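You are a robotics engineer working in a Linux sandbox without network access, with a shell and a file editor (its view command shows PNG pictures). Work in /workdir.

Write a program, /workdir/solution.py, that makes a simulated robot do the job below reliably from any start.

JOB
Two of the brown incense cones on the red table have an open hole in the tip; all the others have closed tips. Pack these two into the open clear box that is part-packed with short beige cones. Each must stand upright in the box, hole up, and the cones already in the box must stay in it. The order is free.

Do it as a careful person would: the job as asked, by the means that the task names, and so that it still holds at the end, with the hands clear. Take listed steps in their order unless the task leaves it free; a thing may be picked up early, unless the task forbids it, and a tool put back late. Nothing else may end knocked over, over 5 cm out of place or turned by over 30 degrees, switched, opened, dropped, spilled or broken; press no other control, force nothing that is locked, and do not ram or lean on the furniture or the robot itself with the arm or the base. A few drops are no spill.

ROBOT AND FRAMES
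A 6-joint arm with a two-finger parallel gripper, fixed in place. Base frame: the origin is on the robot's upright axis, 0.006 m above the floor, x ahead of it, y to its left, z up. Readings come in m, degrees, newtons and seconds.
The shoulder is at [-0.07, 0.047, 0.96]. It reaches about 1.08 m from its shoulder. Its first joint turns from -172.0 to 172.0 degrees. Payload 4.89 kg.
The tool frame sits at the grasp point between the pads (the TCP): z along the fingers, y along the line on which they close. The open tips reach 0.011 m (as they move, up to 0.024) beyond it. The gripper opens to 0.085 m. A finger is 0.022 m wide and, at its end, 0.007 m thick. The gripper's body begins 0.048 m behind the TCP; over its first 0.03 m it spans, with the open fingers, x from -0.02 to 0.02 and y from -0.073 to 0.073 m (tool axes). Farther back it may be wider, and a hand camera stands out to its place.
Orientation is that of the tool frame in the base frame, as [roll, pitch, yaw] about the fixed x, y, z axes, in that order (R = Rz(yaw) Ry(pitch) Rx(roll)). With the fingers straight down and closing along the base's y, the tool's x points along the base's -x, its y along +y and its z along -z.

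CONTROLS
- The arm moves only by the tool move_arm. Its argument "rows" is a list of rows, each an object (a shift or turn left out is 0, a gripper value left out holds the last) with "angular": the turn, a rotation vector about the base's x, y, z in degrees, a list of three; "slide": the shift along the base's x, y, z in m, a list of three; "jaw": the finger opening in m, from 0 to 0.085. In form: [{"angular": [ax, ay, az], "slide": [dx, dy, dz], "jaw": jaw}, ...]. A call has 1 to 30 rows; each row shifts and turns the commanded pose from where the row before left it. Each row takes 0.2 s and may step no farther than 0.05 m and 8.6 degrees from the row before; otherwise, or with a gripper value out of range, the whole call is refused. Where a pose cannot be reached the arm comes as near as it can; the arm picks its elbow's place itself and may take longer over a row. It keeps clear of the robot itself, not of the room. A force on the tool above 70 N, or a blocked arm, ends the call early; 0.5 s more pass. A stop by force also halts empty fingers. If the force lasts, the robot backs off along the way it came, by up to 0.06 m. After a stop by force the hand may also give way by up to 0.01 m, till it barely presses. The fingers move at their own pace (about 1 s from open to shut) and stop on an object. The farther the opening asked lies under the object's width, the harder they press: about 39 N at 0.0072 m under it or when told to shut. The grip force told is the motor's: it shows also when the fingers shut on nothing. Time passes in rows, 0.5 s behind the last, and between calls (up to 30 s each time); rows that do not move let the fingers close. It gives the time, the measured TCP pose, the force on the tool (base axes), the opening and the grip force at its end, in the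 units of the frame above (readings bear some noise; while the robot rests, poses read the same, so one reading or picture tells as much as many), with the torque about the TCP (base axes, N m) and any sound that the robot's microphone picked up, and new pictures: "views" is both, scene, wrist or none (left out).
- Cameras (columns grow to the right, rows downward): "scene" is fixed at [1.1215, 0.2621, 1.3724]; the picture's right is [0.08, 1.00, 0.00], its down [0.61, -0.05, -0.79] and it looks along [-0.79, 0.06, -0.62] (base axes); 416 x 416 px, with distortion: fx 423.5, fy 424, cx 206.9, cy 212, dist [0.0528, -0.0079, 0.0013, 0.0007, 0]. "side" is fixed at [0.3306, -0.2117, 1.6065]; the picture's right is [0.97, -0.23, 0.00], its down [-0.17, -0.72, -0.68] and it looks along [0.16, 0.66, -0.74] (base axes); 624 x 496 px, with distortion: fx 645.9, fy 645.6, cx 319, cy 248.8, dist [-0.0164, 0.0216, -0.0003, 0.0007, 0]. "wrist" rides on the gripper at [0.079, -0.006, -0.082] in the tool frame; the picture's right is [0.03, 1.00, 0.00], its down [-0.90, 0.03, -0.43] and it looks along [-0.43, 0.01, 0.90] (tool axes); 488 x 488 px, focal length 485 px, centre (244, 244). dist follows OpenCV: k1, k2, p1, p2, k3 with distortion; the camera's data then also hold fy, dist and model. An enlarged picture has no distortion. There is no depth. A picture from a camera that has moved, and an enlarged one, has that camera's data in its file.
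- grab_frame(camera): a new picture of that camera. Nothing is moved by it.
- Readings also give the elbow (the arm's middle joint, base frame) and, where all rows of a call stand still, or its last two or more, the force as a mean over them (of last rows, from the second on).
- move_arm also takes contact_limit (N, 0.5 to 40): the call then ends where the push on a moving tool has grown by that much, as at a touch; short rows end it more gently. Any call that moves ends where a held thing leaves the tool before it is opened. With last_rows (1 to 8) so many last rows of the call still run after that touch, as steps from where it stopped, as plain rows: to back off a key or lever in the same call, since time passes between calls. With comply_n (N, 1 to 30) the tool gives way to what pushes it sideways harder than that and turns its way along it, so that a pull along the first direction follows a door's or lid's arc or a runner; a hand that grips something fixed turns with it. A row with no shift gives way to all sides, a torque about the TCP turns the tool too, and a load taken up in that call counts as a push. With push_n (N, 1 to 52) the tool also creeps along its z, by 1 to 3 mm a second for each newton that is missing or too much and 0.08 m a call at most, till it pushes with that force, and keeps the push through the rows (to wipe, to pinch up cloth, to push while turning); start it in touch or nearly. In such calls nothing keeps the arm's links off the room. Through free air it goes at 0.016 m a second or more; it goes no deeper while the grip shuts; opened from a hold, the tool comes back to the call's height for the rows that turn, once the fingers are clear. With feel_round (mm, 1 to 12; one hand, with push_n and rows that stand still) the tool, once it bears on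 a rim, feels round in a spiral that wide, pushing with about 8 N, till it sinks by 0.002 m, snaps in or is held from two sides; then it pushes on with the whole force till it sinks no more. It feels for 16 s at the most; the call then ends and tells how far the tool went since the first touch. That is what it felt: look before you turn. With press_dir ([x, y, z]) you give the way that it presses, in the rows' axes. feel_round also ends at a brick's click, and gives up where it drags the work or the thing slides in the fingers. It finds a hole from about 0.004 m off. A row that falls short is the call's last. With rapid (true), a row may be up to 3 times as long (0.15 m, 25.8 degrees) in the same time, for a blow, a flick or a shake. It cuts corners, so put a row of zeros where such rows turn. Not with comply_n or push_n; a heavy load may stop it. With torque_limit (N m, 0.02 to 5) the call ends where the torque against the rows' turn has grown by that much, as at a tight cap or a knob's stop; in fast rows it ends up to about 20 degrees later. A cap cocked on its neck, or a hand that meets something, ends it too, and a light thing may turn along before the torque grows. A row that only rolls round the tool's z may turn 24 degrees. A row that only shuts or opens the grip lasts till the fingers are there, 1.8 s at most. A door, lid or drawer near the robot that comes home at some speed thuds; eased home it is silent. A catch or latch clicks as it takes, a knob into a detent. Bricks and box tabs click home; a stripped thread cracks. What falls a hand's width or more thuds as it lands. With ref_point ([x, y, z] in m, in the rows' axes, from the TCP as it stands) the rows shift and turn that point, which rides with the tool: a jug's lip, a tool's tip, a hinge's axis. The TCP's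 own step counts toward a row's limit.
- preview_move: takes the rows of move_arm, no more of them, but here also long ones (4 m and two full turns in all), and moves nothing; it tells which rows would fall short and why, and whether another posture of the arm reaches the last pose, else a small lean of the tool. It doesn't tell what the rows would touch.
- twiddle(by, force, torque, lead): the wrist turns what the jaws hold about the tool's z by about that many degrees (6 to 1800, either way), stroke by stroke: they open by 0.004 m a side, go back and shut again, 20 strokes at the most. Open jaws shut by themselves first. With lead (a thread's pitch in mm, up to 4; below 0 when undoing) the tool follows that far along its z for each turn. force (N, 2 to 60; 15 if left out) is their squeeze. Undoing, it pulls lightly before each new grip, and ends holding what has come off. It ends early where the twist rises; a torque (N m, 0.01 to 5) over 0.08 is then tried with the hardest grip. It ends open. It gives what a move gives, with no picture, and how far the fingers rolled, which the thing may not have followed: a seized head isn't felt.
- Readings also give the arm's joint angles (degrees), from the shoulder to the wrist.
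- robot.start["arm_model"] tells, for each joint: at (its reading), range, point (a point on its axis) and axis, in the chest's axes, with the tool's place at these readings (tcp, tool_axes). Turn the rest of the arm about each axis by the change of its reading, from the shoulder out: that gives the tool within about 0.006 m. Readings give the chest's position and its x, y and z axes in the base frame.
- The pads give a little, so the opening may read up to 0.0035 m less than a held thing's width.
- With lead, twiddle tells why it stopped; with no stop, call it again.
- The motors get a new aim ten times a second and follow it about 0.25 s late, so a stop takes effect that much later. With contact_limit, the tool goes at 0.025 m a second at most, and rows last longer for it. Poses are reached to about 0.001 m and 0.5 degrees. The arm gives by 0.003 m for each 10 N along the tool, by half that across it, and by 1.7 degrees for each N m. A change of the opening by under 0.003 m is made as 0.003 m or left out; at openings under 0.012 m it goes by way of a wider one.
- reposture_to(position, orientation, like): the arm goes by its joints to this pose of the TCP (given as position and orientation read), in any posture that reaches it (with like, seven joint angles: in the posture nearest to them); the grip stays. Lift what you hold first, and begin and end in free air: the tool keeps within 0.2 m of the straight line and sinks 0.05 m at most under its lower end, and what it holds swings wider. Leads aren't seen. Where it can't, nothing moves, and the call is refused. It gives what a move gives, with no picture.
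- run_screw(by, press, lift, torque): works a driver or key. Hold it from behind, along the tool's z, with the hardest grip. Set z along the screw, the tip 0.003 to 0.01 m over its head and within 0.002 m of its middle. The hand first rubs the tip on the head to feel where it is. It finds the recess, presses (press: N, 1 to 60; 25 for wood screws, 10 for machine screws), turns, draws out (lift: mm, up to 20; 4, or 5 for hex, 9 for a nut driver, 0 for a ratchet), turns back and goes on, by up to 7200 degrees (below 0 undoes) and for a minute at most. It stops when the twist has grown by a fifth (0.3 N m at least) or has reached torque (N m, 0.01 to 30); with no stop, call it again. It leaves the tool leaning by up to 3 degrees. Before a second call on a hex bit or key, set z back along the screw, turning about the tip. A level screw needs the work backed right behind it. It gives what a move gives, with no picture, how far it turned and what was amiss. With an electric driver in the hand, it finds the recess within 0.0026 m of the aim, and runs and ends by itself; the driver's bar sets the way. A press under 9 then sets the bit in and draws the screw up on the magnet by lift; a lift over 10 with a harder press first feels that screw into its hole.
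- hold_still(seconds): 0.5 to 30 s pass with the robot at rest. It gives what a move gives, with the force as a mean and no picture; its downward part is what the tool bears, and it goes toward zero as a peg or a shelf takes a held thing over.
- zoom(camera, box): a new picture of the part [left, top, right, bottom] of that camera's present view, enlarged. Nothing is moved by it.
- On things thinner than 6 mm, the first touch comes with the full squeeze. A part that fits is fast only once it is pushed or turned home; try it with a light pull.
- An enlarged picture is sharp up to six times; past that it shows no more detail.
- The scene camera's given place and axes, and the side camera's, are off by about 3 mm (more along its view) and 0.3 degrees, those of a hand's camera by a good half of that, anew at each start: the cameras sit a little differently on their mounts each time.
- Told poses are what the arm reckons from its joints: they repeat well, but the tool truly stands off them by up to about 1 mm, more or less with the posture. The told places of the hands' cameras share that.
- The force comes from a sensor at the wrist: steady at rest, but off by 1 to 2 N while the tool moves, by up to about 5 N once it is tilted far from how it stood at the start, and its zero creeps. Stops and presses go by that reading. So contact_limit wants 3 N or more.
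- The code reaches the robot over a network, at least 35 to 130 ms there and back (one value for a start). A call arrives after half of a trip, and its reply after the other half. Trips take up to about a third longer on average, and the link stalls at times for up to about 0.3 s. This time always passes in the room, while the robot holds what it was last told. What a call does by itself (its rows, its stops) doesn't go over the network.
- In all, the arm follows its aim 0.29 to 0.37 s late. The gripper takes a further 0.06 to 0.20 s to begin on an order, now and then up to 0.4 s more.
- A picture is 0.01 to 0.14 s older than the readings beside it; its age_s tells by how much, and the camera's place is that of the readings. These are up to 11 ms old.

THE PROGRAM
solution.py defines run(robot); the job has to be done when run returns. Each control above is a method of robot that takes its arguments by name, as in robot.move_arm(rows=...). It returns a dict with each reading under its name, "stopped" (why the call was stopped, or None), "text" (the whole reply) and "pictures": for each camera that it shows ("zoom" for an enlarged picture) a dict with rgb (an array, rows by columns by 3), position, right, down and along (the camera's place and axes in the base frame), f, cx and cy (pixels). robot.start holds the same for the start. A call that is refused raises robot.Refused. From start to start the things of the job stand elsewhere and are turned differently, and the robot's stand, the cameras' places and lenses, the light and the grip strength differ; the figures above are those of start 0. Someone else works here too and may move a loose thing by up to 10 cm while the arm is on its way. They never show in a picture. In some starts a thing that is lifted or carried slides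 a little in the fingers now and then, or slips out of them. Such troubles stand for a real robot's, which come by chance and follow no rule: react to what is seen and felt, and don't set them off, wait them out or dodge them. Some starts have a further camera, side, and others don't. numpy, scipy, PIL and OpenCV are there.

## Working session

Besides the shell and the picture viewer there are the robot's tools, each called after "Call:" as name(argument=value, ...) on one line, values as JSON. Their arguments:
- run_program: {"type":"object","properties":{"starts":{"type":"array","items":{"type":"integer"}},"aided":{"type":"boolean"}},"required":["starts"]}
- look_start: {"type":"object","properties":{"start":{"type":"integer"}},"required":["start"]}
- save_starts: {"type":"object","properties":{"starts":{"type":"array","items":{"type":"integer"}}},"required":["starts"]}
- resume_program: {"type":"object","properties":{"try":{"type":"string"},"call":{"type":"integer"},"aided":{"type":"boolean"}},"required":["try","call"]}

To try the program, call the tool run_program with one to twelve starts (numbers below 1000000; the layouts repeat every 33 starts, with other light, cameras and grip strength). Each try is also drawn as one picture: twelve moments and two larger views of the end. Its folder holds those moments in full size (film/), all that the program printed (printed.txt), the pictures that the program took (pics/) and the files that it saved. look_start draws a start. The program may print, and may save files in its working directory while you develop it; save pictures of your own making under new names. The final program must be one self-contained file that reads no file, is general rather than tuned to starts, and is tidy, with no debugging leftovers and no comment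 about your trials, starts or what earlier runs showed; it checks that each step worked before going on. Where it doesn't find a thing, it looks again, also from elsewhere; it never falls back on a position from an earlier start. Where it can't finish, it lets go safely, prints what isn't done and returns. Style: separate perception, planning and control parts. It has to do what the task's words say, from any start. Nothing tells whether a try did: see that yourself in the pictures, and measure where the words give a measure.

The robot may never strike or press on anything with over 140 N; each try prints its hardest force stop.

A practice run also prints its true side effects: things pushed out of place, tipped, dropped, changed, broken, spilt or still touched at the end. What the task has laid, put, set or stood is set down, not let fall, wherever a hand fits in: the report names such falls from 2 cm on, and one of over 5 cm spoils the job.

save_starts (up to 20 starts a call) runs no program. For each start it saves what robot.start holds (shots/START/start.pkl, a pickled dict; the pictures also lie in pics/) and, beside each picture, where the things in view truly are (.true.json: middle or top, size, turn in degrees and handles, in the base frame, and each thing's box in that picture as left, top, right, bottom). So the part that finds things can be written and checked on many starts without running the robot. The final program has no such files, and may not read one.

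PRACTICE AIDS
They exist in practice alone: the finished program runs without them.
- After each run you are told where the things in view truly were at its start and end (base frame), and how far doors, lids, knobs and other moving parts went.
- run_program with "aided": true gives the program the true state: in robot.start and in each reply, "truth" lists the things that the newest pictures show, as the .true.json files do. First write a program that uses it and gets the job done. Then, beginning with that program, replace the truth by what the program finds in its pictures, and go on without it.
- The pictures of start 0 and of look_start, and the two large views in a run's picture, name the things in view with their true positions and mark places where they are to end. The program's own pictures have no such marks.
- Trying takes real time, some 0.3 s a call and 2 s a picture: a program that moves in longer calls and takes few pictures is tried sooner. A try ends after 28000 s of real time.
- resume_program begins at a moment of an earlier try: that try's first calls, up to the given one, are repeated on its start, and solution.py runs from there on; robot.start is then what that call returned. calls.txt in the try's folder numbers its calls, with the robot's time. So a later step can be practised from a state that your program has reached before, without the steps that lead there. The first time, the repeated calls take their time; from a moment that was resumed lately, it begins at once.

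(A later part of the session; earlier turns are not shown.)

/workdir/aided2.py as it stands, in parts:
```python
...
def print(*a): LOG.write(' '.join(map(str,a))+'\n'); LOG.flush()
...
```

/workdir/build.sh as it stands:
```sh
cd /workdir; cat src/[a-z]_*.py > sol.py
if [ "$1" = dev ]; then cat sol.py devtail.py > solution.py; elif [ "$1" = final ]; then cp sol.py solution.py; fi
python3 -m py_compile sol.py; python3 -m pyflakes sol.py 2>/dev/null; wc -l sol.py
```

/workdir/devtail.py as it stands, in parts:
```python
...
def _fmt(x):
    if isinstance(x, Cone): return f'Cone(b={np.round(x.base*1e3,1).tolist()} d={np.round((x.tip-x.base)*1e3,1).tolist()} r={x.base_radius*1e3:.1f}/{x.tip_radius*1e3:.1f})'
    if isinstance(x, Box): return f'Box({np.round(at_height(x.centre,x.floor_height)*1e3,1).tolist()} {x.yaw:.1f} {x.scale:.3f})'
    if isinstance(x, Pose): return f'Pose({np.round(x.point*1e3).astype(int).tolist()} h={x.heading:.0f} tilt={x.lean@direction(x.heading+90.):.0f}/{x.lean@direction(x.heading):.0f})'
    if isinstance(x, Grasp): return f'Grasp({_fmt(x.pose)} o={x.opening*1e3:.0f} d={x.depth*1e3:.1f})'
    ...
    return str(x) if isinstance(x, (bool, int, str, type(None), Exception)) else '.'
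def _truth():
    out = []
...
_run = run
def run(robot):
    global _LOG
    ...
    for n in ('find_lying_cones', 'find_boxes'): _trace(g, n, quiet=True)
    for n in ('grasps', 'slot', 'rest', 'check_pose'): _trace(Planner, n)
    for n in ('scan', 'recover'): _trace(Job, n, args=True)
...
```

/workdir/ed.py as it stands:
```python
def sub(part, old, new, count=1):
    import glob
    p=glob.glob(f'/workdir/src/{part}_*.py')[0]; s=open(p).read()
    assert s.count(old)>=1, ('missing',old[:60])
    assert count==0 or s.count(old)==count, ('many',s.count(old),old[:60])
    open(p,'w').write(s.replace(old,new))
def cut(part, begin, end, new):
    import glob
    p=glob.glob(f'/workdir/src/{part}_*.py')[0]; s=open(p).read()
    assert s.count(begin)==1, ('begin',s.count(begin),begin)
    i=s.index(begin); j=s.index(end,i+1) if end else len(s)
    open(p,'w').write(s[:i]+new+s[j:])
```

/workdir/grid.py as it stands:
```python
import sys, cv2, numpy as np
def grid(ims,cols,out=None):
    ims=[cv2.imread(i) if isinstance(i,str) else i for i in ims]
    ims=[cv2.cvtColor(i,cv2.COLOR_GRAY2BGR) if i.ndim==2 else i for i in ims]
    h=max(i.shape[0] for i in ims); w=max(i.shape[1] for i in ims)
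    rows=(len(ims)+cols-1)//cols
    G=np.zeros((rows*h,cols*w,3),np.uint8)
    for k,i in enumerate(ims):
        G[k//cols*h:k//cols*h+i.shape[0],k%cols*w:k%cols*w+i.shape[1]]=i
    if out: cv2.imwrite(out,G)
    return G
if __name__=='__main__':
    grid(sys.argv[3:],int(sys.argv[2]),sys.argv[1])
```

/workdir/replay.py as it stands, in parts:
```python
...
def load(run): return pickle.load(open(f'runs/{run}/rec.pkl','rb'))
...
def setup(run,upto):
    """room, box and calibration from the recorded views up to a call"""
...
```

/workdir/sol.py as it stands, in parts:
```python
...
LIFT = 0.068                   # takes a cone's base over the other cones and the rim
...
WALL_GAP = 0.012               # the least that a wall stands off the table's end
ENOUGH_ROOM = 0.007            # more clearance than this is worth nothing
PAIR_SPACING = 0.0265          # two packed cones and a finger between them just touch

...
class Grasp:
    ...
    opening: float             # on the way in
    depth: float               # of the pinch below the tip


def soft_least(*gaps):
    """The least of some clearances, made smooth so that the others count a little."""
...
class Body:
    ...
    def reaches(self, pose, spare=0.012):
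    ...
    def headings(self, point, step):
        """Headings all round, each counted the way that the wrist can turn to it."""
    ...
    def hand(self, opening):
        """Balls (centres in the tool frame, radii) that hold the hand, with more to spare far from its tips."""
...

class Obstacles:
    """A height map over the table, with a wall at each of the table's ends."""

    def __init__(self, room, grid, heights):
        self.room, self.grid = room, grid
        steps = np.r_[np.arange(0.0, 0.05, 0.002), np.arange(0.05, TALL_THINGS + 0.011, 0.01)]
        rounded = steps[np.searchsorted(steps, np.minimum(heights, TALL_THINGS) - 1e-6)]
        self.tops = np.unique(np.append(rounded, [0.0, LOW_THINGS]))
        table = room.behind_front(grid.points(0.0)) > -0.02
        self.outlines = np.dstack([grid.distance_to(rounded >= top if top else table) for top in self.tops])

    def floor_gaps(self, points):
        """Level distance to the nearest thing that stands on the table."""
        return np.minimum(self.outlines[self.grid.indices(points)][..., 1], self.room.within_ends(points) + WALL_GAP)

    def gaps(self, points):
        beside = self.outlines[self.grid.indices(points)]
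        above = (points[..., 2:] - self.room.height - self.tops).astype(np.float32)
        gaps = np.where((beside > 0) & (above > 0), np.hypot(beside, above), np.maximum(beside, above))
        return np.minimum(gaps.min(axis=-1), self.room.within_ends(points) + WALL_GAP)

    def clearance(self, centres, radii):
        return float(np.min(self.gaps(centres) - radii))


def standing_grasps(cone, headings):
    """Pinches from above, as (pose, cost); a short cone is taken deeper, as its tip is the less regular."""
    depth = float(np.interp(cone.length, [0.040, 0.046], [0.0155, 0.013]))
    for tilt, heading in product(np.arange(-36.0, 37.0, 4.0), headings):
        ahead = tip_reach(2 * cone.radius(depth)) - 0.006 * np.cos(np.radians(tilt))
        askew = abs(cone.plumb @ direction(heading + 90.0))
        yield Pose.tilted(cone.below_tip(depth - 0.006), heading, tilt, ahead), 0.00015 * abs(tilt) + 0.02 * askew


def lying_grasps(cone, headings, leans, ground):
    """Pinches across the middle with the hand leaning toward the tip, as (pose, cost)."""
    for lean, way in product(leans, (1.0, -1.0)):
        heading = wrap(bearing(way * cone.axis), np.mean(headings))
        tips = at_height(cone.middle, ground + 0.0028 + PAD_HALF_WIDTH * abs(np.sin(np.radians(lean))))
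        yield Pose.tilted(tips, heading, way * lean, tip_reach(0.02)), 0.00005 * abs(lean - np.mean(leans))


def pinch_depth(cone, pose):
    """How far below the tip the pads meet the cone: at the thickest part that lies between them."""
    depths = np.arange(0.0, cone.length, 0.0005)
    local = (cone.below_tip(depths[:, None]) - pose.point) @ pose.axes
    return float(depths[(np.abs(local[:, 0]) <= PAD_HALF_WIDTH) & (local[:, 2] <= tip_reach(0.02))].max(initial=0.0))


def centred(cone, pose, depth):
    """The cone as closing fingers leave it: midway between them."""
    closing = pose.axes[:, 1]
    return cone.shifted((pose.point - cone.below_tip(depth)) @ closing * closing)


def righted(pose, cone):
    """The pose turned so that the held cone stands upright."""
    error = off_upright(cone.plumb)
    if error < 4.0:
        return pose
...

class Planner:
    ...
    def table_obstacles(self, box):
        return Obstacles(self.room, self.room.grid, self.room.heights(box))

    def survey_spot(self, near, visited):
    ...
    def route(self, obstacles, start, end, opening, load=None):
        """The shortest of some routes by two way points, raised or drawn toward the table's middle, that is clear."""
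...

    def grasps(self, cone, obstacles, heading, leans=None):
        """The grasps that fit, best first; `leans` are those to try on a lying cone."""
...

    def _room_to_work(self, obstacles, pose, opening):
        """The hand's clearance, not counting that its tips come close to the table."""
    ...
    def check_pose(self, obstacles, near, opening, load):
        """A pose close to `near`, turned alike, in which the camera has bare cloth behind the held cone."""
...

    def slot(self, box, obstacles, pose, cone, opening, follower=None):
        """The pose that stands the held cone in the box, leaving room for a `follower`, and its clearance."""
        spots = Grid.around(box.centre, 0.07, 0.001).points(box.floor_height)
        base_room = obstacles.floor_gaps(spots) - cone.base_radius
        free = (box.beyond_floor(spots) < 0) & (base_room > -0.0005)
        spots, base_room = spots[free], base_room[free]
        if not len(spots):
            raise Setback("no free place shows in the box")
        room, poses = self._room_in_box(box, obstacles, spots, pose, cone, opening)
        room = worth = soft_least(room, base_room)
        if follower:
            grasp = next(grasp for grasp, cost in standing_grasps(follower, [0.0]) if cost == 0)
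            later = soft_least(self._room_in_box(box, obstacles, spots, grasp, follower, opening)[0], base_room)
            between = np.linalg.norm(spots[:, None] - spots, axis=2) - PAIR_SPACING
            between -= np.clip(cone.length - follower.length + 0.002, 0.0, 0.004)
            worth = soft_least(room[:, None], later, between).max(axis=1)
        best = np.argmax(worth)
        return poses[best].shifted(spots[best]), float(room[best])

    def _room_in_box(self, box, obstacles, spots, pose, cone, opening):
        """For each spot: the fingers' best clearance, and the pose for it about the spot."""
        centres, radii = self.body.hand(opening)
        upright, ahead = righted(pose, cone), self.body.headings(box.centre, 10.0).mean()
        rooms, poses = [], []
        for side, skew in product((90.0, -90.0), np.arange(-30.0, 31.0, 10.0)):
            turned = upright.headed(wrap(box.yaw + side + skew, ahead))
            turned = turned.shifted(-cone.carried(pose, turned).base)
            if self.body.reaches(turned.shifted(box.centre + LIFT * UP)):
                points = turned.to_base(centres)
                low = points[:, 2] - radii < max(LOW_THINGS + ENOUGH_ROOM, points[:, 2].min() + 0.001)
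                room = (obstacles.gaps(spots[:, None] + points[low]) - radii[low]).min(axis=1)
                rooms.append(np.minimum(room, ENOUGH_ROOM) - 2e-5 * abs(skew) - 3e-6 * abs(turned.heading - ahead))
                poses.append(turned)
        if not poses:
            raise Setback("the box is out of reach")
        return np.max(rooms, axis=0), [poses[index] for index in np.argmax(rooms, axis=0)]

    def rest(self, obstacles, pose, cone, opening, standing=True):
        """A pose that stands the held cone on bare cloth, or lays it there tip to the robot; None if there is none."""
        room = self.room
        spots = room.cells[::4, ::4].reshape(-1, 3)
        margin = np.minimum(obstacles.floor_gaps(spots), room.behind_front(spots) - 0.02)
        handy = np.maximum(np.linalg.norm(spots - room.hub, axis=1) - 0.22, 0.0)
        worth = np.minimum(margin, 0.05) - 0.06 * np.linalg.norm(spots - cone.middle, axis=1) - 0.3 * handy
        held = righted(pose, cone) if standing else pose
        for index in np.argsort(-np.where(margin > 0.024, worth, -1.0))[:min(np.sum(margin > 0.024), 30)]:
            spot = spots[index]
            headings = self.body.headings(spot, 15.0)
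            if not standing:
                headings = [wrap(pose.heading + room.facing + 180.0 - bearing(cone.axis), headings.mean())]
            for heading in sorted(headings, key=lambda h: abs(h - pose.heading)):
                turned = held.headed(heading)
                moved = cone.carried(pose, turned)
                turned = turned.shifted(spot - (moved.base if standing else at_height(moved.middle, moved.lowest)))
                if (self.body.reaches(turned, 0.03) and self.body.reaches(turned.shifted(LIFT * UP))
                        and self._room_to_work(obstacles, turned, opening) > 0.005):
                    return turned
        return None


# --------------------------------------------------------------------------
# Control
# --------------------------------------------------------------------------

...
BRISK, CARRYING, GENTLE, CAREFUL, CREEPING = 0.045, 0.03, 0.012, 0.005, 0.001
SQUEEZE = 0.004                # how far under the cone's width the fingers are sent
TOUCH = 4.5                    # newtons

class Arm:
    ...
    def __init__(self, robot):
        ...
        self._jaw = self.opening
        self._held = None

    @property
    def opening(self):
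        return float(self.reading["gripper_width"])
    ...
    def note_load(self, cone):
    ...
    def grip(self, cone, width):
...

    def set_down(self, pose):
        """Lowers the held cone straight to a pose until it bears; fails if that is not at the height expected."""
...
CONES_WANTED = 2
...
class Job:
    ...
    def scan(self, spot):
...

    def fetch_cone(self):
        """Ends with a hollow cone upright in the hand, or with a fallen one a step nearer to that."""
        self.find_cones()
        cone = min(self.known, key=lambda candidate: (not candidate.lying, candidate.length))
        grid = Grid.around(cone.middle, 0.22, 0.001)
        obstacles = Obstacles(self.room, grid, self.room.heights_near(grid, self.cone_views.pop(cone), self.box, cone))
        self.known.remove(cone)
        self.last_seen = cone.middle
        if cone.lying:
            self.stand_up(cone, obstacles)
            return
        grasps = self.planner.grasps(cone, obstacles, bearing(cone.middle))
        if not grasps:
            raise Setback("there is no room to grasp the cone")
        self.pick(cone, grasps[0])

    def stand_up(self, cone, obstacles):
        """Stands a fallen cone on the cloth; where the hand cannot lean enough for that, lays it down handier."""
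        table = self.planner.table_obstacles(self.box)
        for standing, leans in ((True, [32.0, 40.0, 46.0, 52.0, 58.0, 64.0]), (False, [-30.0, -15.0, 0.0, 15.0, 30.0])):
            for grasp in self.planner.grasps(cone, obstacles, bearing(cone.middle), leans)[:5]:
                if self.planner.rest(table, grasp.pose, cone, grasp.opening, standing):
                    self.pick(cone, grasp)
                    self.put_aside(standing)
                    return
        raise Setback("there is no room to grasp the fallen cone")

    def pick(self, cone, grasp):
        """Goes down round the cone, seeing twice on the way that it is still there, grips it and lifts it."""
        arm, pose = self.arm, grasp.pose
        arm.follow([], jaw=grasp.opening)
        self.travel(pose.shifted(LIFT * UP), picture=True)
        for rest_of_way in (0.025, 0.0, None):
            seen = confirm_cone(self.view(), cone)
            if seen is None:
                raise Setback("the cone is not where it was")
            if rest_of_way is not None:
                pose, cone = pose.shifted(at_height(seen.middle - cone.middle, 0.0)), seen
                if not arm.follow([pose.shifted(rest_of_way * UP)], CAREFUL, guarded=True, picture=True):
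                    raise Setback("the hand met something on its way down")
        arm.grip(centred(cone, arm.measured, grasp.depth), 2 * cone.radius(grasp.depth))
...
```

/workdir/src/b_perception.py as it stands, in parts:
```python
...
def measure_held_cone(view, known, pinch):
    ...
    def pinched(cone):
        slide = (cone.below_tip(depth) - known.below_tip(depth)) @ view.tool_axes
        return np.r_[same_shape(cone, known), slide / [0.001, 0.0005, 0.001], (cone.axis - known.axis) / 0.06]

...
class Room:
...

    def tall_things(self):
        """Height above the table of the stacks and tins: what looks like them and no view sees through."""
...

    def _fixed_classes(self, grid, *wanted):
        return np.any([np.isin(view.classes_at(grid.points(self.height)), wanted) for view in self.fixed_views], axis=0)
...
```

View /workdir/my/g.png

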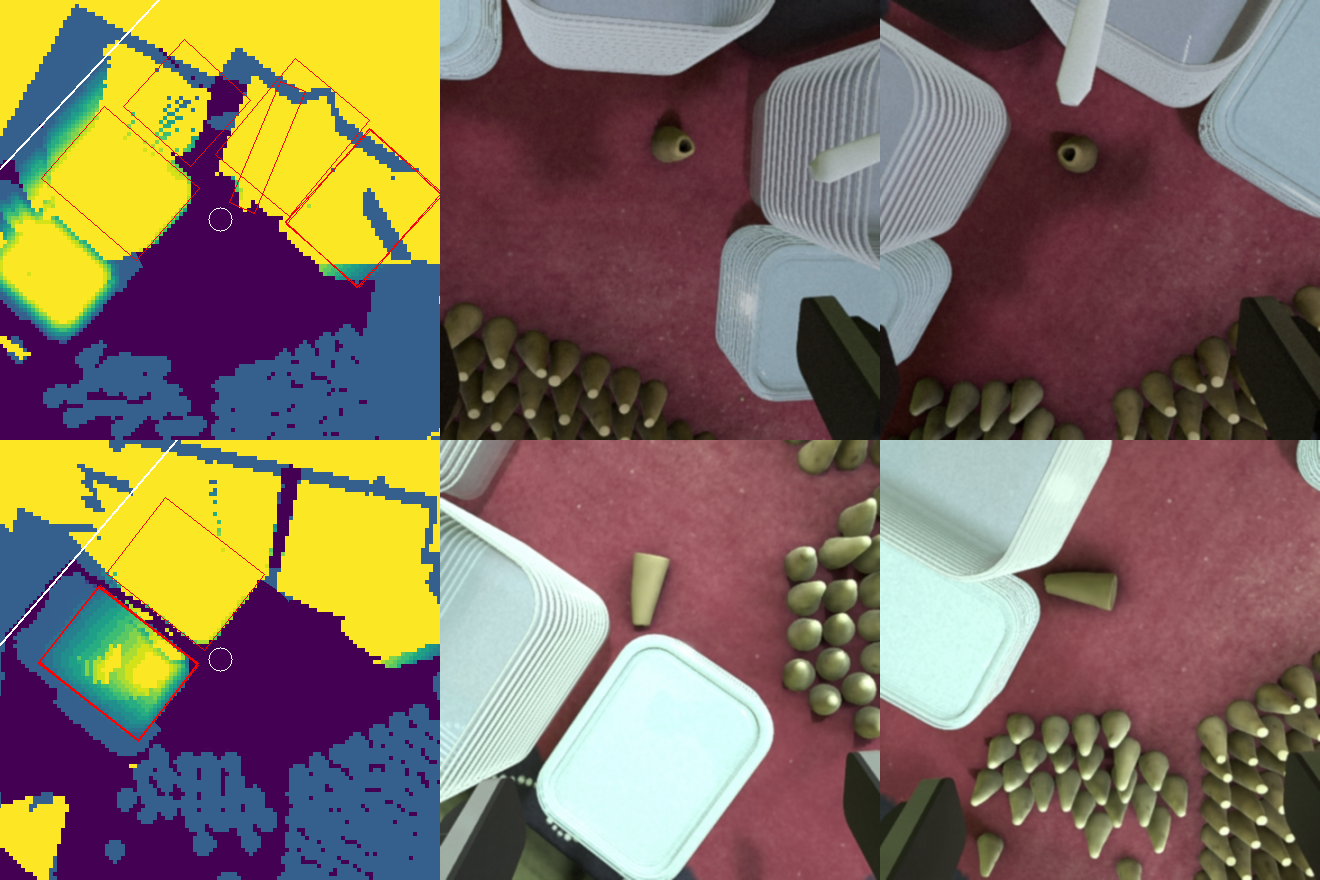

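```bash
cd /workdir && python3 - <<'E'
from ed import *
# --- perception: tall things as layers
cut('b',"    def tall_things(self):","    def _fixed_classes(",'''    def tall_things(self, box):
        """The stacks and tins, layer by layer: what looks like them and no view sees through, or was never seen."""
        solid = np.zeros_like(self.carved)
        for layer in range(len(self.LAYERS)):
            solid[layer] = ~self.carved[layer] & (self.suspect[layer] | solid[max(layer - 1, 0)])
        footed = solid[2] & (self.behind_front(self.cells) > 0.02) & self.on_table(self.cells)
        if box:
            footed &= box.beyond_floor(self.cells) > 0.016
        footed = cv2.morphologyEx(footed.astype(np.uint8), cv2.MORPH_OPEN, disc(0.024 / self.grid.cell)) > 0
        solid &= self.grid.distance_to(footed) < 0.05
        solid[:3] |= solid[3]
        return solid | (~self.seen & ~self.carved & (self.behind_front(self.cells) > 0.0))

    def low_things(self, box):
        """A coarse height map: all that is not bare cloth counts as high as a cone."""
        taken = ~self.bare | (box.beyond_floor(self.cells) < 0.016 if box else False)
        return LOW_THINGS * (taken & (self.behind_front(self.cells) > 0.0))

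    def low_things_near(self, grid, views, box, without=None, packed=()):
        """A fine height map from close views of the grid's middle, `without` a cone that is to be grasped."""
        points = grid.points(self.height)
        beyond = box.beyond_floor(points)
        covered = tan_footprint(views, grid, self.height + 0.004) & ((beyond < 0.002) | (beyond > 0.012))
        if without:
            rows, columns = grid.indices(without.swollen(0.004).rings())
            outline = cv2.convexHull(np.column_stack([columns, rows]).astype(np.int32))
            covered = cv2.fillConvexPoly(covered.astype(np.uint8), outline, 0)
            covered = cv2.morphologyEx(covered, cv2.MORPH_OPEN, disc(0.007 / grid.cell)) > 0
        fine = np.clip(SIDE_SLOPE * (0.0012 - grid.distance_to(covered)), 0.0,
                       np.where(beyond < 0.002, FLOOR_THICKNESS + PACKED_HEIGHT, LOW_THINGS))
        fine[(beyond > 0.0015) & (beyond < 0.012)] = RIM_HEIGHT + 0.0015
        for cone in packed:
            for depth in np.arange(-0.002, cone.length, 0.002):
                centre = cone.below_tip(depth)
                within = np.hypot(grid.x - centre[0], grid.y - centre[1]) < cone.radius(depth)
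                fine[within] = np.maximum(fine[within], centre[2] - self.height)
        close = np.linalg.norm(points - points.mean(axis=(0, 1)), axis=-1) < 0.09
        return np.where(close, fine, self.low_things(box)[self.grid.indices(points)])

''')
sub('b',"slide / [0.001, 0.0005, 0.001], (cone.axis - known.axis) / 0.06]","slide / [0.0007, 0.0005, 0.002], (cone.axis - known.axis) / 0.03]")

# --- planning
cut('c',"class Obstacles:","def pinch_depth(",'''class Obstacles:
    """The table, a wall at each of its ends, and the things on it as level slabs."""

    def __init__(self, room, box, grid, low_things):
        self.room, self.grid = room, grid
        cells = grid.points(room.height)
        heights = np.ceil(low_things / 0.002 - 1e-6) * 0.002
        rows, columns = room.grid.indices(cells)
        tall = room.tall_things(box)[:, rows, columns]
        slabs = [(room.behind_front(cells) > -0.02, -1.0, 0.0)]
        slabs += [(heights >= top, -1.0, top) for top in np.unique(heights[heights > 0])]
        slabs += [(layer, rise - 0.01, rise + 0.01) for layer, rise in zip(tall, room.LAYERS)]
        masks, bottoms, tops = zip(*slabs)
        self.outlines = np.dstack([grid.distance_to(mask) for mask in masks])
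        self.bottoms, self.tops = np.float32(bottoms), np.float32(tops)
        self.shadow = grid.distance_to((heights > 0) | tall.any(axis=0))

    def floor_gaps(self, points):
        """Level distance to the nearest thing on or over the table."""
        return np.minimum(self.shadow[self.grid.indices(points)], self.room.within_ends(points) + WALL_GAP)

    def gaps(self, points):
        beside = self.outlines[self.grid.indices(points)]
        rise = np.float32(points[..., 2:] - self.room.height)
        beyond = np.maximum(rise - self.tops, self.bottoms - rise)
        gaps = np.where((beside > 0) & (beyond > 0), np.sqrt(beside ** 2 + beyond ** 2), np.maximum(beside, beyond))
        return np.minimum(gaps.min(axis=-1), self.room.within_ends(points) + WALL_GAP)

    def clearance(self, centres, radii):
        return float(np.min(self.gaps(centres) - radii))


def standing_grasps(cone, headings):
    """Pinches near the tip, as (pose, cost); a tall cone is taken so high that the fingers clear a short one."""
    depth = float(np.interp(cone.length, [0.038, 0.043], [0.0135, 0.0095]))
    for tilt, heading in product(np.arange(-52.0, 53.0, 4.0), headings):
        ahead = tip_reach(2 * cone.radius(depth)) - 0.006 * np.cos(np.radians(tilt))
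        askew = abs(cone.plumb @ direction(heading + 90.0))
        yield Pose.tilted(cone.below_tip(depth - 0.006), heading, tilt, ahead), 0.00015 * abs(tilt) + 0.02 * askew


def lying_grasps(cone, ahead, leans, rolls, skews):
    """Pinches across the middle, as (pose, cost): leaning toward the tip, rolled about the axis and skewed to it."""
    along = unit(at_height(cone.axis, 0.0))
    corners = np.array(list(product((-PAD_HALF_WIDTH, PAD_HALF_WIDTH), (-0.018, 0.018), [tip_reach(0.02)])))
    for lean, roll, skew, way in product(leans, rolls, skews, (1.0, -1.0)):
        heading = wrap(bearing(way * along) + skew, ahead)
        axes = turn(roll * along) @ Pose.tilted(cone.middle, heading, way * lean).axes
        pose = Pose.from_axes(cone.middle - tip_reach(0.02) * axes[:, 2], axes, heading)
        pose = pose.shifted((cone.lowest + 0.0022 - pose.to_base(corners)[:, 2].min()) * UP)
        yield pose, 0.00004 * abs(lean - np.median(leans)) + 0.0002 * abs(roll) + 0.00012 * abs(skew)


''')
cut('c',"def pinch_depth(","def righted(",'''def pinch_depth(cone, pose):
    """How far below the tip the pads meet the cone: at the thickest part that lies between them."""
    depths = np.arange(0.0, cone.length, 0.0005)
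    local = (cone.below_tip(depths[:, None]) - pose.point) @ pose.axes
    return float(depths[(np.abs(local[:, 0]) <= PAD_HALF_WIDTH) & (local[:, 2] <= tip_reach(0.02))].max(initial=0.0))


def centred(cone, pose, depth):
    """The cone as closing fingers leave it: midway between them and, if it lies, swung into line."""
    closing, pinch = pose.axes[:, 1], cone.below_tip(depth)
    if cone.lying:
        skew = wrap(2 * (bearing(closing) + 90.0 - bearing(cone.axis))) / 2
        cone = cone.carried(Pose(pinch, 0.0, np.zeros(3)), Pose(pinch, skew, np.zeros(3)))
    return cone.shifted((pose.point - pinch) @ closing * closing)


''')
sub('c',"    depth: float               # of the pinch below the tip\n","    depth: float               # of the pinch below the tip\n    way_out: np.ndarray        # the shift from the pinch to where the hand hovers\n")
sub('c','''        return Obstacles(self.room, self.room.grid, self.room.heights(box))
''','''        return Obstacles(self.room, box, self.room.grid, self.room.low_things(box))

    def obstacles_near(self, centre, radius, views, box, without=None, packed=()):
        grid = Grid.around(centre, radius, 0.001)
        return Obstacles(self.room, box, grid, self.room.low_things_near(grid, views, box, without, packed))
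''')
cut('c',"    def grasps(self","    def _room_to_work(",'''    def upright_grasps(self, cone, obstacles):
        return self._fitting(cone, obstacles, standing_grasps(cone, self.body.headings(cone.middle, 7.5)))

    def raising_grasps(self, cone, obstacles):
        """Grasps of a lying cone that lean so far that it can be stood up."""
        ahead = self.body.headings(cone.middle, 1.0).mean()
        return self._fitting(cone, obstacles, lying_grasps(cone, ahead, (28, 36, 43, 49, 55, 62, 68), (0,), (-10, 0, 10)))

    def fetching_grasps(self, cone, obstacles):
        """Grasps of a lying cone from any side."""
        ahead = self.body.headings(cone.middle, 1.0).mean()
        return self._fitting(cone, obstacles,
                             lying_grasps(cone, ahead, range(-60, 61, 12), (-14, -7, 0, 7, 14), range(-36, 37, 12)))

    def _fitting(self, cone, obstacles, candidates):
        """Those of the (pose, cost) candidates that the arm reaches and that have room, as grasps, best first."""
        def room_for(grasp):
            stations = [share * grasp.way_out for share in (0.0, 0.3, 0.65, 1.0)]
            return min(min(self._room_to_work(obstacles, grasp.pose.shifted(shift), grasp.opening) for shift in stations),
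                       min(obstacles.clearance(cone.rings() + shift, -0.004) for shift in stations[1:]))

        found, best = [], -1.0
        costed = [(pose, cost + 8e-6 * abs(pose.heading - bearing(cone.middle))) for pose, cost in candidates]
        for pose, cost in sorted(costed, key=lambda item: item[1]):
            if ENOUGH_ROOM - cost < best - (0.004 if cone.lying else 0.0005):
                break
            depth = pinch_depth(cone, pose)
            across = abs(cone.axis @ pose.axes[:, 1]) if cone.lying else 0.0
            span = 2 * (cone.radius(depth) + PAD_HALF_WIDTH * across) / np.sqrt(1.0 - across ** 2)
            if depth < 0.005 or not self.body.reaches(pose) or self._room_to_work(obstacles, pose, span) < -0.002:
                continue
            backward = unit(0.3 * UP - pose.axes[:, 2])
            for (play, narrow), (way_out, slanted) in product(((0.016, 0.0), (0.008, 0.003)),
                                                              ((LIFT * UP, 0.0), (LIFT * backward / backward[2], 0.0005))):
                grasp = Grasp(pose, span + play, depth, way_out)
                if self.body.reaches(pose.shifted(way_out)) and (room := room_for(grasp)) > -0.002:
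                    merit = min(room, ENOUGH_ROOM) + 0.03 * room + 2 * min(room - 0.002, 0.0) - cost - narrow - slanted
                    found.append((merit, grasp))
                    best = max(best, merit)
        return [grasp for _, grasp in sorted(found, key=lambda item: -item[0])]

''')
cut('c',"    def slot(self","    def rest(self",'''    def slot(self, box, obstacles, pose, cone, opening, follower=None):
        """The pose that stands the held cone in the box, leaving room for a `follower`, and its clearance."""
        spots = Grid.around(box.centre, 0.07, 0.001).points(box.floor_height)
        base_room = obstacles.floor_gaps(spots) - cone.base_radius
        free = (box.beyond_floor(spots) < 0) & (base_room > -0.001)
        spots, base_room = spots[free], base_room[free]
        if not len(spots):
            raise Setback("no free place shows in the box")
        if follower:
            pinch = min(standing_grasps(follower, [0.0]), key=lambda item: item[1])[0]
            ways = self._ways_into_box(box, obstacles, spots, pinch, follower, opening)
            later = soft_least(np.max([room for _, room in ways], axis=0), base_room)
            spacing = PAIR_SPACING + np.clip(cone.length - follower.length + 0.004, 0.0, 0.006)
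        choices = []
        for turned, room in self._ways_into_box(box, obstacles, spots, pose, cone, opening):
            room = worth = soft_least(room, base_room)
            if follower:
                tips = spots + at_height(cone.carried(pose, turned).tip, 0.0)
                for_finger = np.linalg.norm(tips[:, None] - spots, axis=2) - spacing
                for_base = np.linalg.norm(spots[:, None] - spots, axis=2) - 2 * cone.base_radius
                worth = soft_least(room[:, None], later, for_finger, for_base).max(axis=1)
            best = np.argmax(worth)
            choices.append((worth[best], turned.shifted(spots[best]), float(room[best])))
        return max(choices, key=lambda choice: choice[0])[1:]

    def _ways_into_box(self, box, obstacles, spots, pose, cone, opening):
        """Poses about a spot with the fingers closing along the box, each with the fingers' clearance at all spots."""
        centres, radii = self.body.hand(opening)
        upright, ahead = righted(pose, cone), self.body.headings(box.centre, 1.0).mean()
        ways = []
        for side, skew in product((90.0, -90.0), np.arange(-24.0, 25.0, 8.0)):
            turned = upright.headed(wrap(box.yaw + side + skew, ahead))
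            turned = turned.shifted(-cone.carried(pose, turned).base)
            if self.body.reaches(turned.shifted(box.centre + LIFT * UP)):
                points = turned.to_base(centres)
                low = points[:, 2] - radii < max(LOW_THINGS + ENOUGH_ROOM, points[:, 2].min() + 0.001)
                room = (obstacles.gaps(spots[:, None] + points[low]) - radii[low]).min(axis=1)
                cost = 2e-5 * abs(skew) + 4e-6 * abs(turned.heading - pose.heading)
                ways.append((turned, np.minimum(room, ENOUGH_ROOM) - cost))
        if not ways:
            raise Setback("the box is out of reach")
        return ways

''')
sub('c',"PAIR_SPACING = 0.0265          # two packed cones and a finger between them just touch","PAIR_SPACING = 0.024           # the tips of a short and a tall cone, with a finger tip between them")

# --- control
cut('d',"    def set_down(self","\n\n\n" ,'''    def descend(self, pose, picture=False):
        """Goes in among the things, feeling its way, and remembers the way back."""
        self._hover = self._hover or self.pose
        if not self.follow([pose], CAREFUL, guarded=True, picture=picture):
            raise Setback("the hand met something on its way down")

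    def set_down(self, pose):
        """Lowers the held cone straight to a pose until it bears; fails if that is not at the height expected."""
        self.descend(pose.shifted(0.008 * UP))
        if self.follow([pose.shifted(-0.006 * UP)], CREEPING, guarded=True):
            raise Setback("the cone found nothing to stand on")

    def release(self, by=RELEASE):
        self._held = None
        self.follow([], jaw=self.opening + by)

    def withdraw(self):
        """Goes back out the way that it came."""
        if self._hover:
            hover, self._hover = self._hover, None
            try:
                self.follow([hover], GENTLE)
            except Dropped:
                self.follow([hover], GENTLE)
                raise''')
sub('d',"        self._held = None\n\n    @property\n    def opening","        self._held = self._hover = None\n\n    @property\n    def opening")
sub('d',"TOUCH = 4.5 ","RELEASE = 0.0035               # frees a cone without shoving its neighbours\nTOUCH = 4.5 ")

# --- job
cut('e',"    def fetch_cone(self","def run(robot)",'''    def fetch_cone(self):
        """Ends with a hollow cone upright in the hand, or with a fallen one a step nearer to that."""
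        self.find_cones()
        cone = min(self.known, key=lambda candidate: (not candidate.lying, candidate.length))
        views = self.cone_views.pop(cone)
        self.known.remove(cone)
        self.last_seen = cone.middle
        grasp, standing = self.choose_grasp(cone, views)
        if grasp is None:
            grasp, standing = self.choose_grasp(cone, views + self.look_round(cone.middle, 0.2))
        if grasp is None:
            raise Setback("there is no room to grasp the cone")
        self.pick(cone, grasp)
        if cone.lying:
            self.put_aside(standing)

    def choose_grasp(self, cone, views):
        """The best grasp, and whether the cone can be stood up with it; else it can only be laid down handier."""
        planner = self.planner
        obstacles = planner.obstacles_near(cone.middle, 0.22, views, self.box, without=cone)
        if not cone.lying:
            return next(iter(planner.upright_grasps(cone, obstacles)), None), True
        table = planner.table_obstacles(self.box)
        for standing, grasps in ((True, planner.raising_grasps), (False, planner.fetching_grasps)):
            for grasp in grasps(cone, obstacles)[:12]:
                if planner.rest(table, grasp.pose, centred(cone, grasp.pose, grasp.depth), grasp.opening, standing):
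                    return grasp, standing
        return None, False

    def pick(self, cone, grasp):
        """Goes down round the cone, seeing on the way that it is still there, grips it and lifts it."""
        arm, pose = self.arm, grasp.pose
        arm.follow([], jaw=grasp.opening)
        self.travel(pose.shifted(grasp.way_out), picture=True)
        for rest_of_way in (0.35, 0.0, None):
            seen = confirm_cone(self.view(), cone)
            if seen is None:
                raise Setback("the cone is not where it was")
            if rest_of_way is not None:
                pose, cone = pose.shifted(at_height(seen.middle - cone.middle, 0.0)), seen
                arm.descend(pose.shifted(rest_of_way * grasp.way_out), picture=True)
        arm.grip(centred(cone, arm.measured, grasp.depth), 2 * cone.radius(grasp.depth))
        self.pinch = grasp.depth
        arm.withdraw()

    def put_aside(self, standing=True):
        """Sets the held cone down on bare cloth, to be taken up again in a better way."""
        arm = self.arm
        pose = self.planner.rest(self.planner.table_obstacles(self.box), arm.pose, arm.load(), arm.opening + 0.014, standing)
        if pose is None:
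            raise Setback("there is no bare place for the cone")
        self.travel(pose.shifted(LIFT * UP))
        arm.set_down(pose)
        self.cone_leads.append((arm.load(), 2.0))
        self.last_seen = self.focus = arm.load().middle
        arm.release(0.014)
        arm.withdraw()

    def pack(self):
        """Sees how the cone sits in the fingers and where the box is, stands the cone in it and checks the result."""
        arm = self.arm
        content = self.planner.obstacles_near(self.box.centre, 0.12, self.box_views, self.box, packed=self.packed)
        if pose := self.choose_slot(content):
            self.examine_load(pose.shifted(LIFT * UP))
            pose = self.choose_slot(content)
        if pose is None:
            self.put_aside()
            return
        self.travel(pose.shifted(LIFT * UP), picture=True)
        box, support = fit_box([self.view()], self.box)
        shift = box.centre - self.box.centre
        if support[0] < 0.2 or np.linalg.norm(shift) > 0.004 or abs(box.yaw - self.box.yaw) > 3.0:
            self.lose_box()
        arm.set_down(pose.shifted(0.5 * shift))
        self.packed.append(arm.load())
        self.last_seen = None
        arm.release()
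        arm.withdraw()
        self.review_box()

    def choose_slot(self, content):
        """The pose that stands the held cone in the box; None if the hand leans too much to fit in."""
        arm, follower = self.arm, None
        if len(self.packed) + 1 < CONES_WANTED:
            follower = Cone(np.zeros(3), (self.known[0].length if self.known else CONE_LENGTH) * UP)
        pose, room = self.planner.slot(self.box, content, arm.pose, arm.load(), arm.opening + RELEASE / 2, follower)
        if room < 0.0 and np.linalg.norm(pose.lean) > 7.0:
            return None
        if room < -0.004:
            raise Setback("the free place in the box is too tight")
        return pose

    def examine_load(self, near):
        arm = self.arm
        obstacles = self.planner.table_obstacles(self.box)
        self.travel(self.planner.check_pose(obstacles, near, arm.opening, arm.load(near)), picture=True)
        held = arm.load(arm.measured)
        arm.note_load(measure_held_cone(self.view(of_load=True), held, held.below_tip(self.pinch)))

    # Mishaps

    def recover(self, setback):
        """Gets the hand clear and, if it is empty, looks where the cone was last."""
        if isinstance(setback, Dropped):
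            self.last_seen = self.arm.pose.point
        self.get_clear()
        if not self.arm.load() and self.last_seen is not None:
            spot, self.last_seen, self.disturbed = self.last_seen, None, True
            self.known = [cone for cone in self.known if level_distance(cone.middle, spot) > 0.12]
            self.cone_leads = []
            self.search_afresh(spot)
            self.scan(spot)

    def get_clear(self):
        if not self.arm.load() and self.arm.reading["gripper_force"] > 3.0:
            self.arm.release()
        self.arm.withdraw()

    def give_up(self):
        """Leaves nothing in the hand, and the hand clear."""
        self.get_clear()
        if self.arm.load():
            self.put_aside(not self.arm.load().lying)


''')
E
sed -i "s/('grasps', 'slot'/('_fitting', 'slot'/" devtail.py; sh build.sh dev
cat > t.py <<'E'
from replay import *
import time
exec(open('devtail.py').read().split('def _truth')[0].replace('isinstance(x, ','isinstance(x, S.',4).replace('at_height','S.at_height').replace('direction(','S.direction('))
for run,upto,vs,lead in (('010_start7',49,range(16,20),S.Cone(np.array([.4754,.8669,.75]),np.array([.4754,.8669,.793]))),('010_start10',49,range(45,50),S.lying_cone(np.array([.396,.848,0]),165.,.762))):
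    st,rec,V,box,room,P=setup(run,upto); views=[V[i] for i in vs if i in V]
    c=S.measure_lead(views,lead,room.height); t=time.time(); ob=P.obstacles_near(c.middle,.22,views,box,c); T=P.table_obstacles(box)
    for f in ([P.raising_grasps,P.fetching_grasps] if c.lying else [P.upright_grasps]):
        G=f(c,ob); print(len(G),time.time()-t)
        for g in G[:3]: print(_fmt(g),g.way_out*1e3,round(P._room_to_work(ob,g.pose,g.opening)*1e3,1))
    g=G[0]; r=P.rest(T,g.pose,c,.03,not c.lying); print(_fmt(r),time.time()-t)
    h=g.pose.shifted(g.way_out)
    print(_fmt(P.route(T,views[-1].pose,h,g.opening)),_fmt(P.route(T,h,r.shifted(S.LIFT*S.UP),.02,c.shifted(g.way_out))),time.time()-t)
E
python3 t.py
```

```text
1711 sol.py
70 0.7665078639984131
Grasp(Pose([476, 852, 805] h=-88 tilt=44/-0) o=31 d=9.0) [ 0.  0. 68.] 8.2
Grasp(Pose([476, 853, 805] h=-88 tilt=40/-0) o=31 d=9.0) [ 0.  0. 68.] 6.1
Grasp(Pose([476, 852, 805] h=-88 tilt=44/-0) o=31 d=9.0) [  1.5 -46.3  68. ] 8.2
Pose([389, 513, 804] h=-87 tilt=44/-0) 0.7719516754150391
[Pose([434, 835, 951] h=-93 tilt=11/5), Pose([478, 792, 913] h=-88 tilt=44/-0), Pose([476, 852, 873] h=-88 tilt=44/-0)] [Pose([389, 513, 872] h=-87 tilt=44/-0)] 0.8734712600708008
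0 0.24442672729492188
54 0.7917959690093994
Grasp(Pose([410, 839, 791] h=-42 tilt=45/-7) o=51 d=40.0) [ 0.  0. 68.] 7.0
Grasp(Pose([403, 842, 791] h=141 tilt=-24/-0) o=51 d=38.0) [ 0.  0. 68.] 3.0
Grasp(Pose([403, 842, 791] h=141 tilt=-24/-0) o=51 d=38.0) [ 17.7 -14.3  68. ] 3.0
None 0.8082430362701416Traceback (most recent call last):
  File "/workdir/t.py", line 12, in <module>
    print(_fmt(P.route(T,views[-1].pose,h,g.opening)),_fmt(P.route(T,h,r.shifted(S.LIFT*S.UP),.02,c.shifted(g.way_out))),time.time()-t)
                                                                       ^^^^^^^^^
AttributeError: 'NoneType' object has no attribute 'shifted'
```

```bash
cd /workdir && python3 - <<'E'
from ed import *
cut('c',"    def rest(self",None,'''    def rest(self, obstacles, pose, cone, opening, standing=True):
        """A pose that stands the held cone on bare cloth, or lays it so that it can be raised; None if none is free."""
        def fits(candidate):
            return (self.body.reaches(candidate, 0.03) and self.body.reaches(candidate.shifted(LIFT * UP))
                    and self._room_to_work(obstacles, candidate, opening) > 0.005)

        room = self.room
        spots = room.cells[::4, ::4].reshape(-1, 3)
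        margin = np.minimum(obstacles.floor_gaps(spots), room.behind_front(spots) - 0.02)
        spots, margin = spots[margin > 0.024], margin[margin > 0.024]
        unhandy = np.maximum(np.linalg.norm(spots - room.hub, axis=1) - 0.22, 0.0)
        worth = np.minimum(margin, 0.05) - 0.06 * np.linalg.norm(spots - cone.middle, axis=1) - 0.3 * unhandy
        held = righted(pose, cone) if standing else pose
        liked = pose.heading if standing else pose.heading + wrap(room.facing + 180.0 - bearing(cone.axis))
        for spot in spots[np.argsort(-worth)[:60]]:
            for heading in sorted(self.body.headings(spot, 15.0), key=lambda h: abs(h - liked)):
                turned = held.headed(heading)
                moved = cone.carried(pose, turned)
                shift = spot - (moved.base if standing else at_height(moved.middle, moved.lowest))
                later = [] if standing else lying_grasps(moved.shifted(shift), bearing(spot), [48], [0], [0])
                if fits(turned.shifted(shift)) and (standing or any(fits(grasp) for grasp, _ in later)):
                    return turned.shifted(shift)
        return None


''')
E
sh build.sh dev; python3 t.py | tail -2
```

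```text
1713 sol.py
Grasp(Pose([403, 842, 791] h=141 tilt=-24/-0) o=51 d=38.0) [ 17.7 -14.3  68. ] 3.0
None 1.797149896621704Traceback (most recent call last):
  File "/workdir/t.py", line 12, in <module>
    print(_fmt(P.route(T,views[-1].pose,h,g.opening)),_fmt(P.route(T,h,r.shifted(S.LIFT*S.UP),.02,c.shifted(g.way_out))),time.time()-t)
                                                                       ^^^^^^^^^
AttributeError: 'NoneType' object has no attribute 'shifted'
```

Call:
run_program(starts=[7,10,20], aided=true)

```text
start 7: the program ran to its end; ended at 231 s after 93 calls; force stops 0; side effects: none; picture: runs/011_start7/film.png
truly, at the start (base frame, m): dark hollow-tipped incense cone middle [0.279, 0.63, 0.77], turned 10.0 degrees; open box top [0.635, 0.361, 0.752], turned -43.0 degrees; dark hollow-tipped incense cone middle [0.476, 0.867, 0.773], turned -145.0 degrees; pale slim incense cone middle [0.274, 0.731, 0.768], turned -63.0 degrees; pale slim incense cone middle [0.306, 0.685, 0.771], turned -42.0 degrees; pale slim incense cone middle [0.327, 0.666, 0.768], turned -42.0 degrees; pale slim incense cone middle [0.328, 0.689, 0.768], turned -42.0 degrees; pale slim incense cone middle [0.36, 0.594, 0.769], turned -33.0 degrees; pale slim incense cone middle [0.346, 0.677, 0.768], turned -42.0 degrees; pale slim incense cone middle [0.345, 0.703, 0.768], turned -42.0 degrees; clear box lid middle [0.305, 0.818, 0.803], turned -42.0 degrees; clear box lid middle [0.305, 0.818, 0.799], turned -41.0 degrees; pale slim incense cone middle [0.341, 0.725, 0.768], turned -42.0 degrees; pale slim incense cone middle [0.367, 0.676, 0.768], turned -42.0 degrees; pale slim incense cone middle [0.374, 0.656, 0.769],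 turned -42.0 degrees; clear box lid middle [0.305, 0.818, 0.795], turned -41.0 degrees
truly, at the end (base frame, m): dark hollow-tipped incense cone middle [0.64, 0.323, 0.772], turned -16.0 degrees; open box top [0.635, 0.361, 0.752], turned -43.0 degrees; dark hollow-tipped incense cone middle [0.618, 0.339, 0.775], turned -178.0 degrees; short incense cone middle [0.623, 0.392, 0.773], turned -42.0 degrees; short incense cone middle [0.637, 0.378, 0.767], turned -43.0 degrees; short incense cone middle [0.653, 0.363, 0.769], turned -43.0 degrees; short incense cone middle [0.621, 0.407, 0.769], turned -42.0 degrees; short incense cone middle [0.638, 0.393, 0.768], turned -43.0 degrees; short incense cone middle [0.654, 0.379, 0.767], turned -43.0 degrees; part-packed cone box middle [0.635, 0.361, 0.773], turned -43.0 degrees; short incense cone middle [0.668, 0.349, 0.769], turned -43.0 degrees; short incense cone middle [0.605, 0.391, 0.767], turned -43.0 degrees; short incense cone middle [0.62, 0.375, 0.766], turned -42.0 degrees; short incense cone middle [0.637, 0.361, 0.768], turned -42.0 degrees; short incense cone middle [0.669, 0.365, 0.766], turned -43.0 degrees; short incense cone middle [0.652, 0.346, 0.769], turned -43.0 degrees
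Setback: the cone has slipped out of the fingers.
Setback: the cone is not where it was.
Both hollow cones stand in the box, hole up.

start 10: the program ran to its end; ended at 350 s after 143 calls; force stops 0; side effects: cone dark tipped; cone dark was dropped, not set down; picture: runs/011_start10/film.png
truly, at the start (base frame, m): dark hollow-tipped incense cone middle [0.37, 0.583, 0.782], turned -33.0 degrees; open box top [0.644, 0.376, 0.764], turned -50.0 degrees; dark hollow-tipped incense cone middle [0.455, 0.85, 0.785], turned 149.0 degrees; short incense cone middle [0.672, 0.343, 0.781], turned -50.0 degrees; short incense cone middle [0.658, 0.359, 0.781], turned -51.0 degrees; short incense cone middle [0.612, 0.378, 0.781], turned -50.0 degrees; short incense cone middle [0.675, 0.36, 0.781], turned -50.0 degrees; part-packed cone box middle [0.644, 0.376, 0.784], turned -50.0 degrees; short incense cone middle [0.661, 0.376, 0.781], turned -50.0 degrees; short incense cone middle [0.645, 0.377, 0.779], turned -50.0 degrees; short incense cone middle [0.689, 0.358, 0.781], turned -50.0 degrees; short incense cone middle [0.601, 0.395, 0.778], turned -50.0 degrees; short incense cone middle [0.648, 0.392, 0.778], turned -50.0 degrees; short incense cone middle [0.678, 0.376, 0.778], turned -50.0 degrees; short incense cone middle [0.635, 0.408, 0.785], turned -49.0 degrees; short incense cone middle [0.617, 0.41, 0.779], turned -50.0 degrees
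truly, at the end (base frame, m): dark hollow-tipped incense cone middle [0.435, 0.573, 0.769], turned -133.0 degrees; open box top [0.644, 0.376, 0.764], turned -50.0 degrees; dark hollow-tipped incense cone middle [0.455, 0.85, 0.785], turned 149.0 degrees; mottled tan incense cone middle [0.431, 0.551, 0.784], turned -36.0 degrees; mottled tan incense cone middle [0.479, 0.53, 0.778], turned -39.0 degrees; mottled tan incense cone middle [0.466, 0.548, 0.778], turned -39.0 degrees; mottled tan incense cone middle [0.515, 0.513, 0.784], turned -39.0 degrees; mottled tan incense cone middle [0.501, 0.531, 0.778], turned -39.0 degrees; mottled tan incense cone middle [0.488, 0.557, 0.778], turned -39.0 degrees; mottled tan incense cone middle [0.456, 0.588, 0.778], turned -40.0 degrees; mottled tan incense cone middle [0.523, 0.535, 0.784], turned -39.0 degrees; mottled tan incense cone middle [0.509, 0.551, 0.778], turned -39.0 degrees; mottled tan incense cone middle [0.491, 0.579, 0.779], turned -39.0 degrees; mottled tan incense cone middle [0.54, 0.519, 0.781], turned -39.0 degrees; mottled tan incense cone middle [0.476, 0.595, 0.778], turned -40.0 degrees; mottled tan incense cone middle [0.458, 0.61, 0.778], turned -40.0 degrees
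Setback: the cone has slipped out of the fingers.
Setback: there is no room to grasp the cone.
Setback: there is no room to grasp the cone.
Setback: there is no room to grasp the cone.
Setback: there is no room to grasp the cone.
Setback: there is no room to grasp the cone.
Setback: there is no room to grasp the cone.
Setback: there is no room to grasp the cone.
Setback: there is no room to grasp the cone.
Setback: there is no room to grasp the cone.
Setback: there is no room to grasp the cone.
Setback: there is no room to grasp the cone.
Setback: there is no room to grasp the cone.
Setback: there is no room to grasp the cone.
Not done: 0 of 2 hollow cones are packed; too many attempts went wrong.

start 20: the program ran to its end; ended at 106 s after 44 calls; force stops 0; side effects: cone dark tipped; the hand isn't clear of cone dark; picture: runs/011_start20/film.png
truly, at the start (base frame, m): dark hollow-tipped incense cone middle [0.205, 0.578, 0.786], turned 140.0 degrees; open box top [0.598, 0.337, 0.768], turned -28.0 degrees; dark hollow-tipped incense cone middle [0.311, 0.509, 0.789], turned 171.0 degrees; mottled tan incense cone middle [0.399, 0.428, 0.782], turned -22.0 degrees; mottled tan incense cone middle [0.377, 0.497, 0.782], turned -89.0 degrees; mottled tan incense cone middle [0.43, 0.511, 0.787], turned -40.0 degrees; mottled tan incense cone middle [0.413, 0.526, 0.782], turned -40.0 degrees; pale slim incense cone middle [0.352, 0.567, 0.784], turned -53.0 degrees; mottled tan incense cone middle [0.46, 0.471, 0.782], turned -40.0 degrees; mottled tan incense cone middle [0.448, 0.497, 0.782], turned -40.0 degrees; mottled tan incense cone middle [0.406, 0.554, 0.782], turned -59.0 degrees; mottled tan incense cone middle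 [0.474, 0.453, 0.787], turned -40.0 degrees; mottled tan incense cone middle [0.434, 0.535, 0.782], turned -40.0 degrees; mottled tan incense cone middle [0.45, 0.52, 0.782], turned -40.0 degrees; mottled tan incense cone middle [0.469, 0.491, 0.782], turned -40.0 degrees; mottled tan incense cone middle [0.483, 0.475, 0.787], turned -40.0 degrees
truly, at the end (base frame, m): dark hollow-tipped incense cone middle [0.223, 0.58, 0.776], turned -58.0 degrees; open box top [0.598, 0.337, 0.768], turned -28.0 degrees; dark hollow-tipped incense cone middle [0.311, 0.509, 0.789], turned 171.0 degrees; pale slim incense cone middle [0.264, 0.654, 0.786], turned -40.0 degrees; pale slim incense cone middle [0.285, 0.636, 0.784], turned -40.0 degrees; pale slim incense cone middle [0.285, 0.659, 0.784], turned -40.0 degrees; pale slim incense cone middle [0.31, 0.627, 0.784], turned -40.0 degrees; pale slim incense cone middle [0.303, 0.647, 0.784], turned -40.0 degrees; pale slim incense cone middle [0.28, 0.68, 0.784], turned -40.0 degrees; pale slim incense cone middle [0.302, 0.674, 0.784], turned -40.0 degrees; pale slim incense cone middle [0.324, 0.648, 0.784], turned -40.0 degrees; pale slim incense cone middle [0.332, 0.628, 0.784], turned -40.0 degrees; pale slim incense cone middle [0.296, 0.695, 0.784], turned -40.0 degrees; pale slim incense cone middle [0.323, 0.669, 0.784], turned -40.0 degrees; pale slim incense cone middle [0.352, 0.567, 0.784], turned -53.0 degrees; pale slim incense cone middle [0.345, 0.645, 0.784], turned -40.0 degrees
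Setback: the cone has slipped out of the fingers.
Setback: the arm was stopped on its way.
Not done: 0 of 2 hollow cones are packed; the arm was stopped on its way.
```

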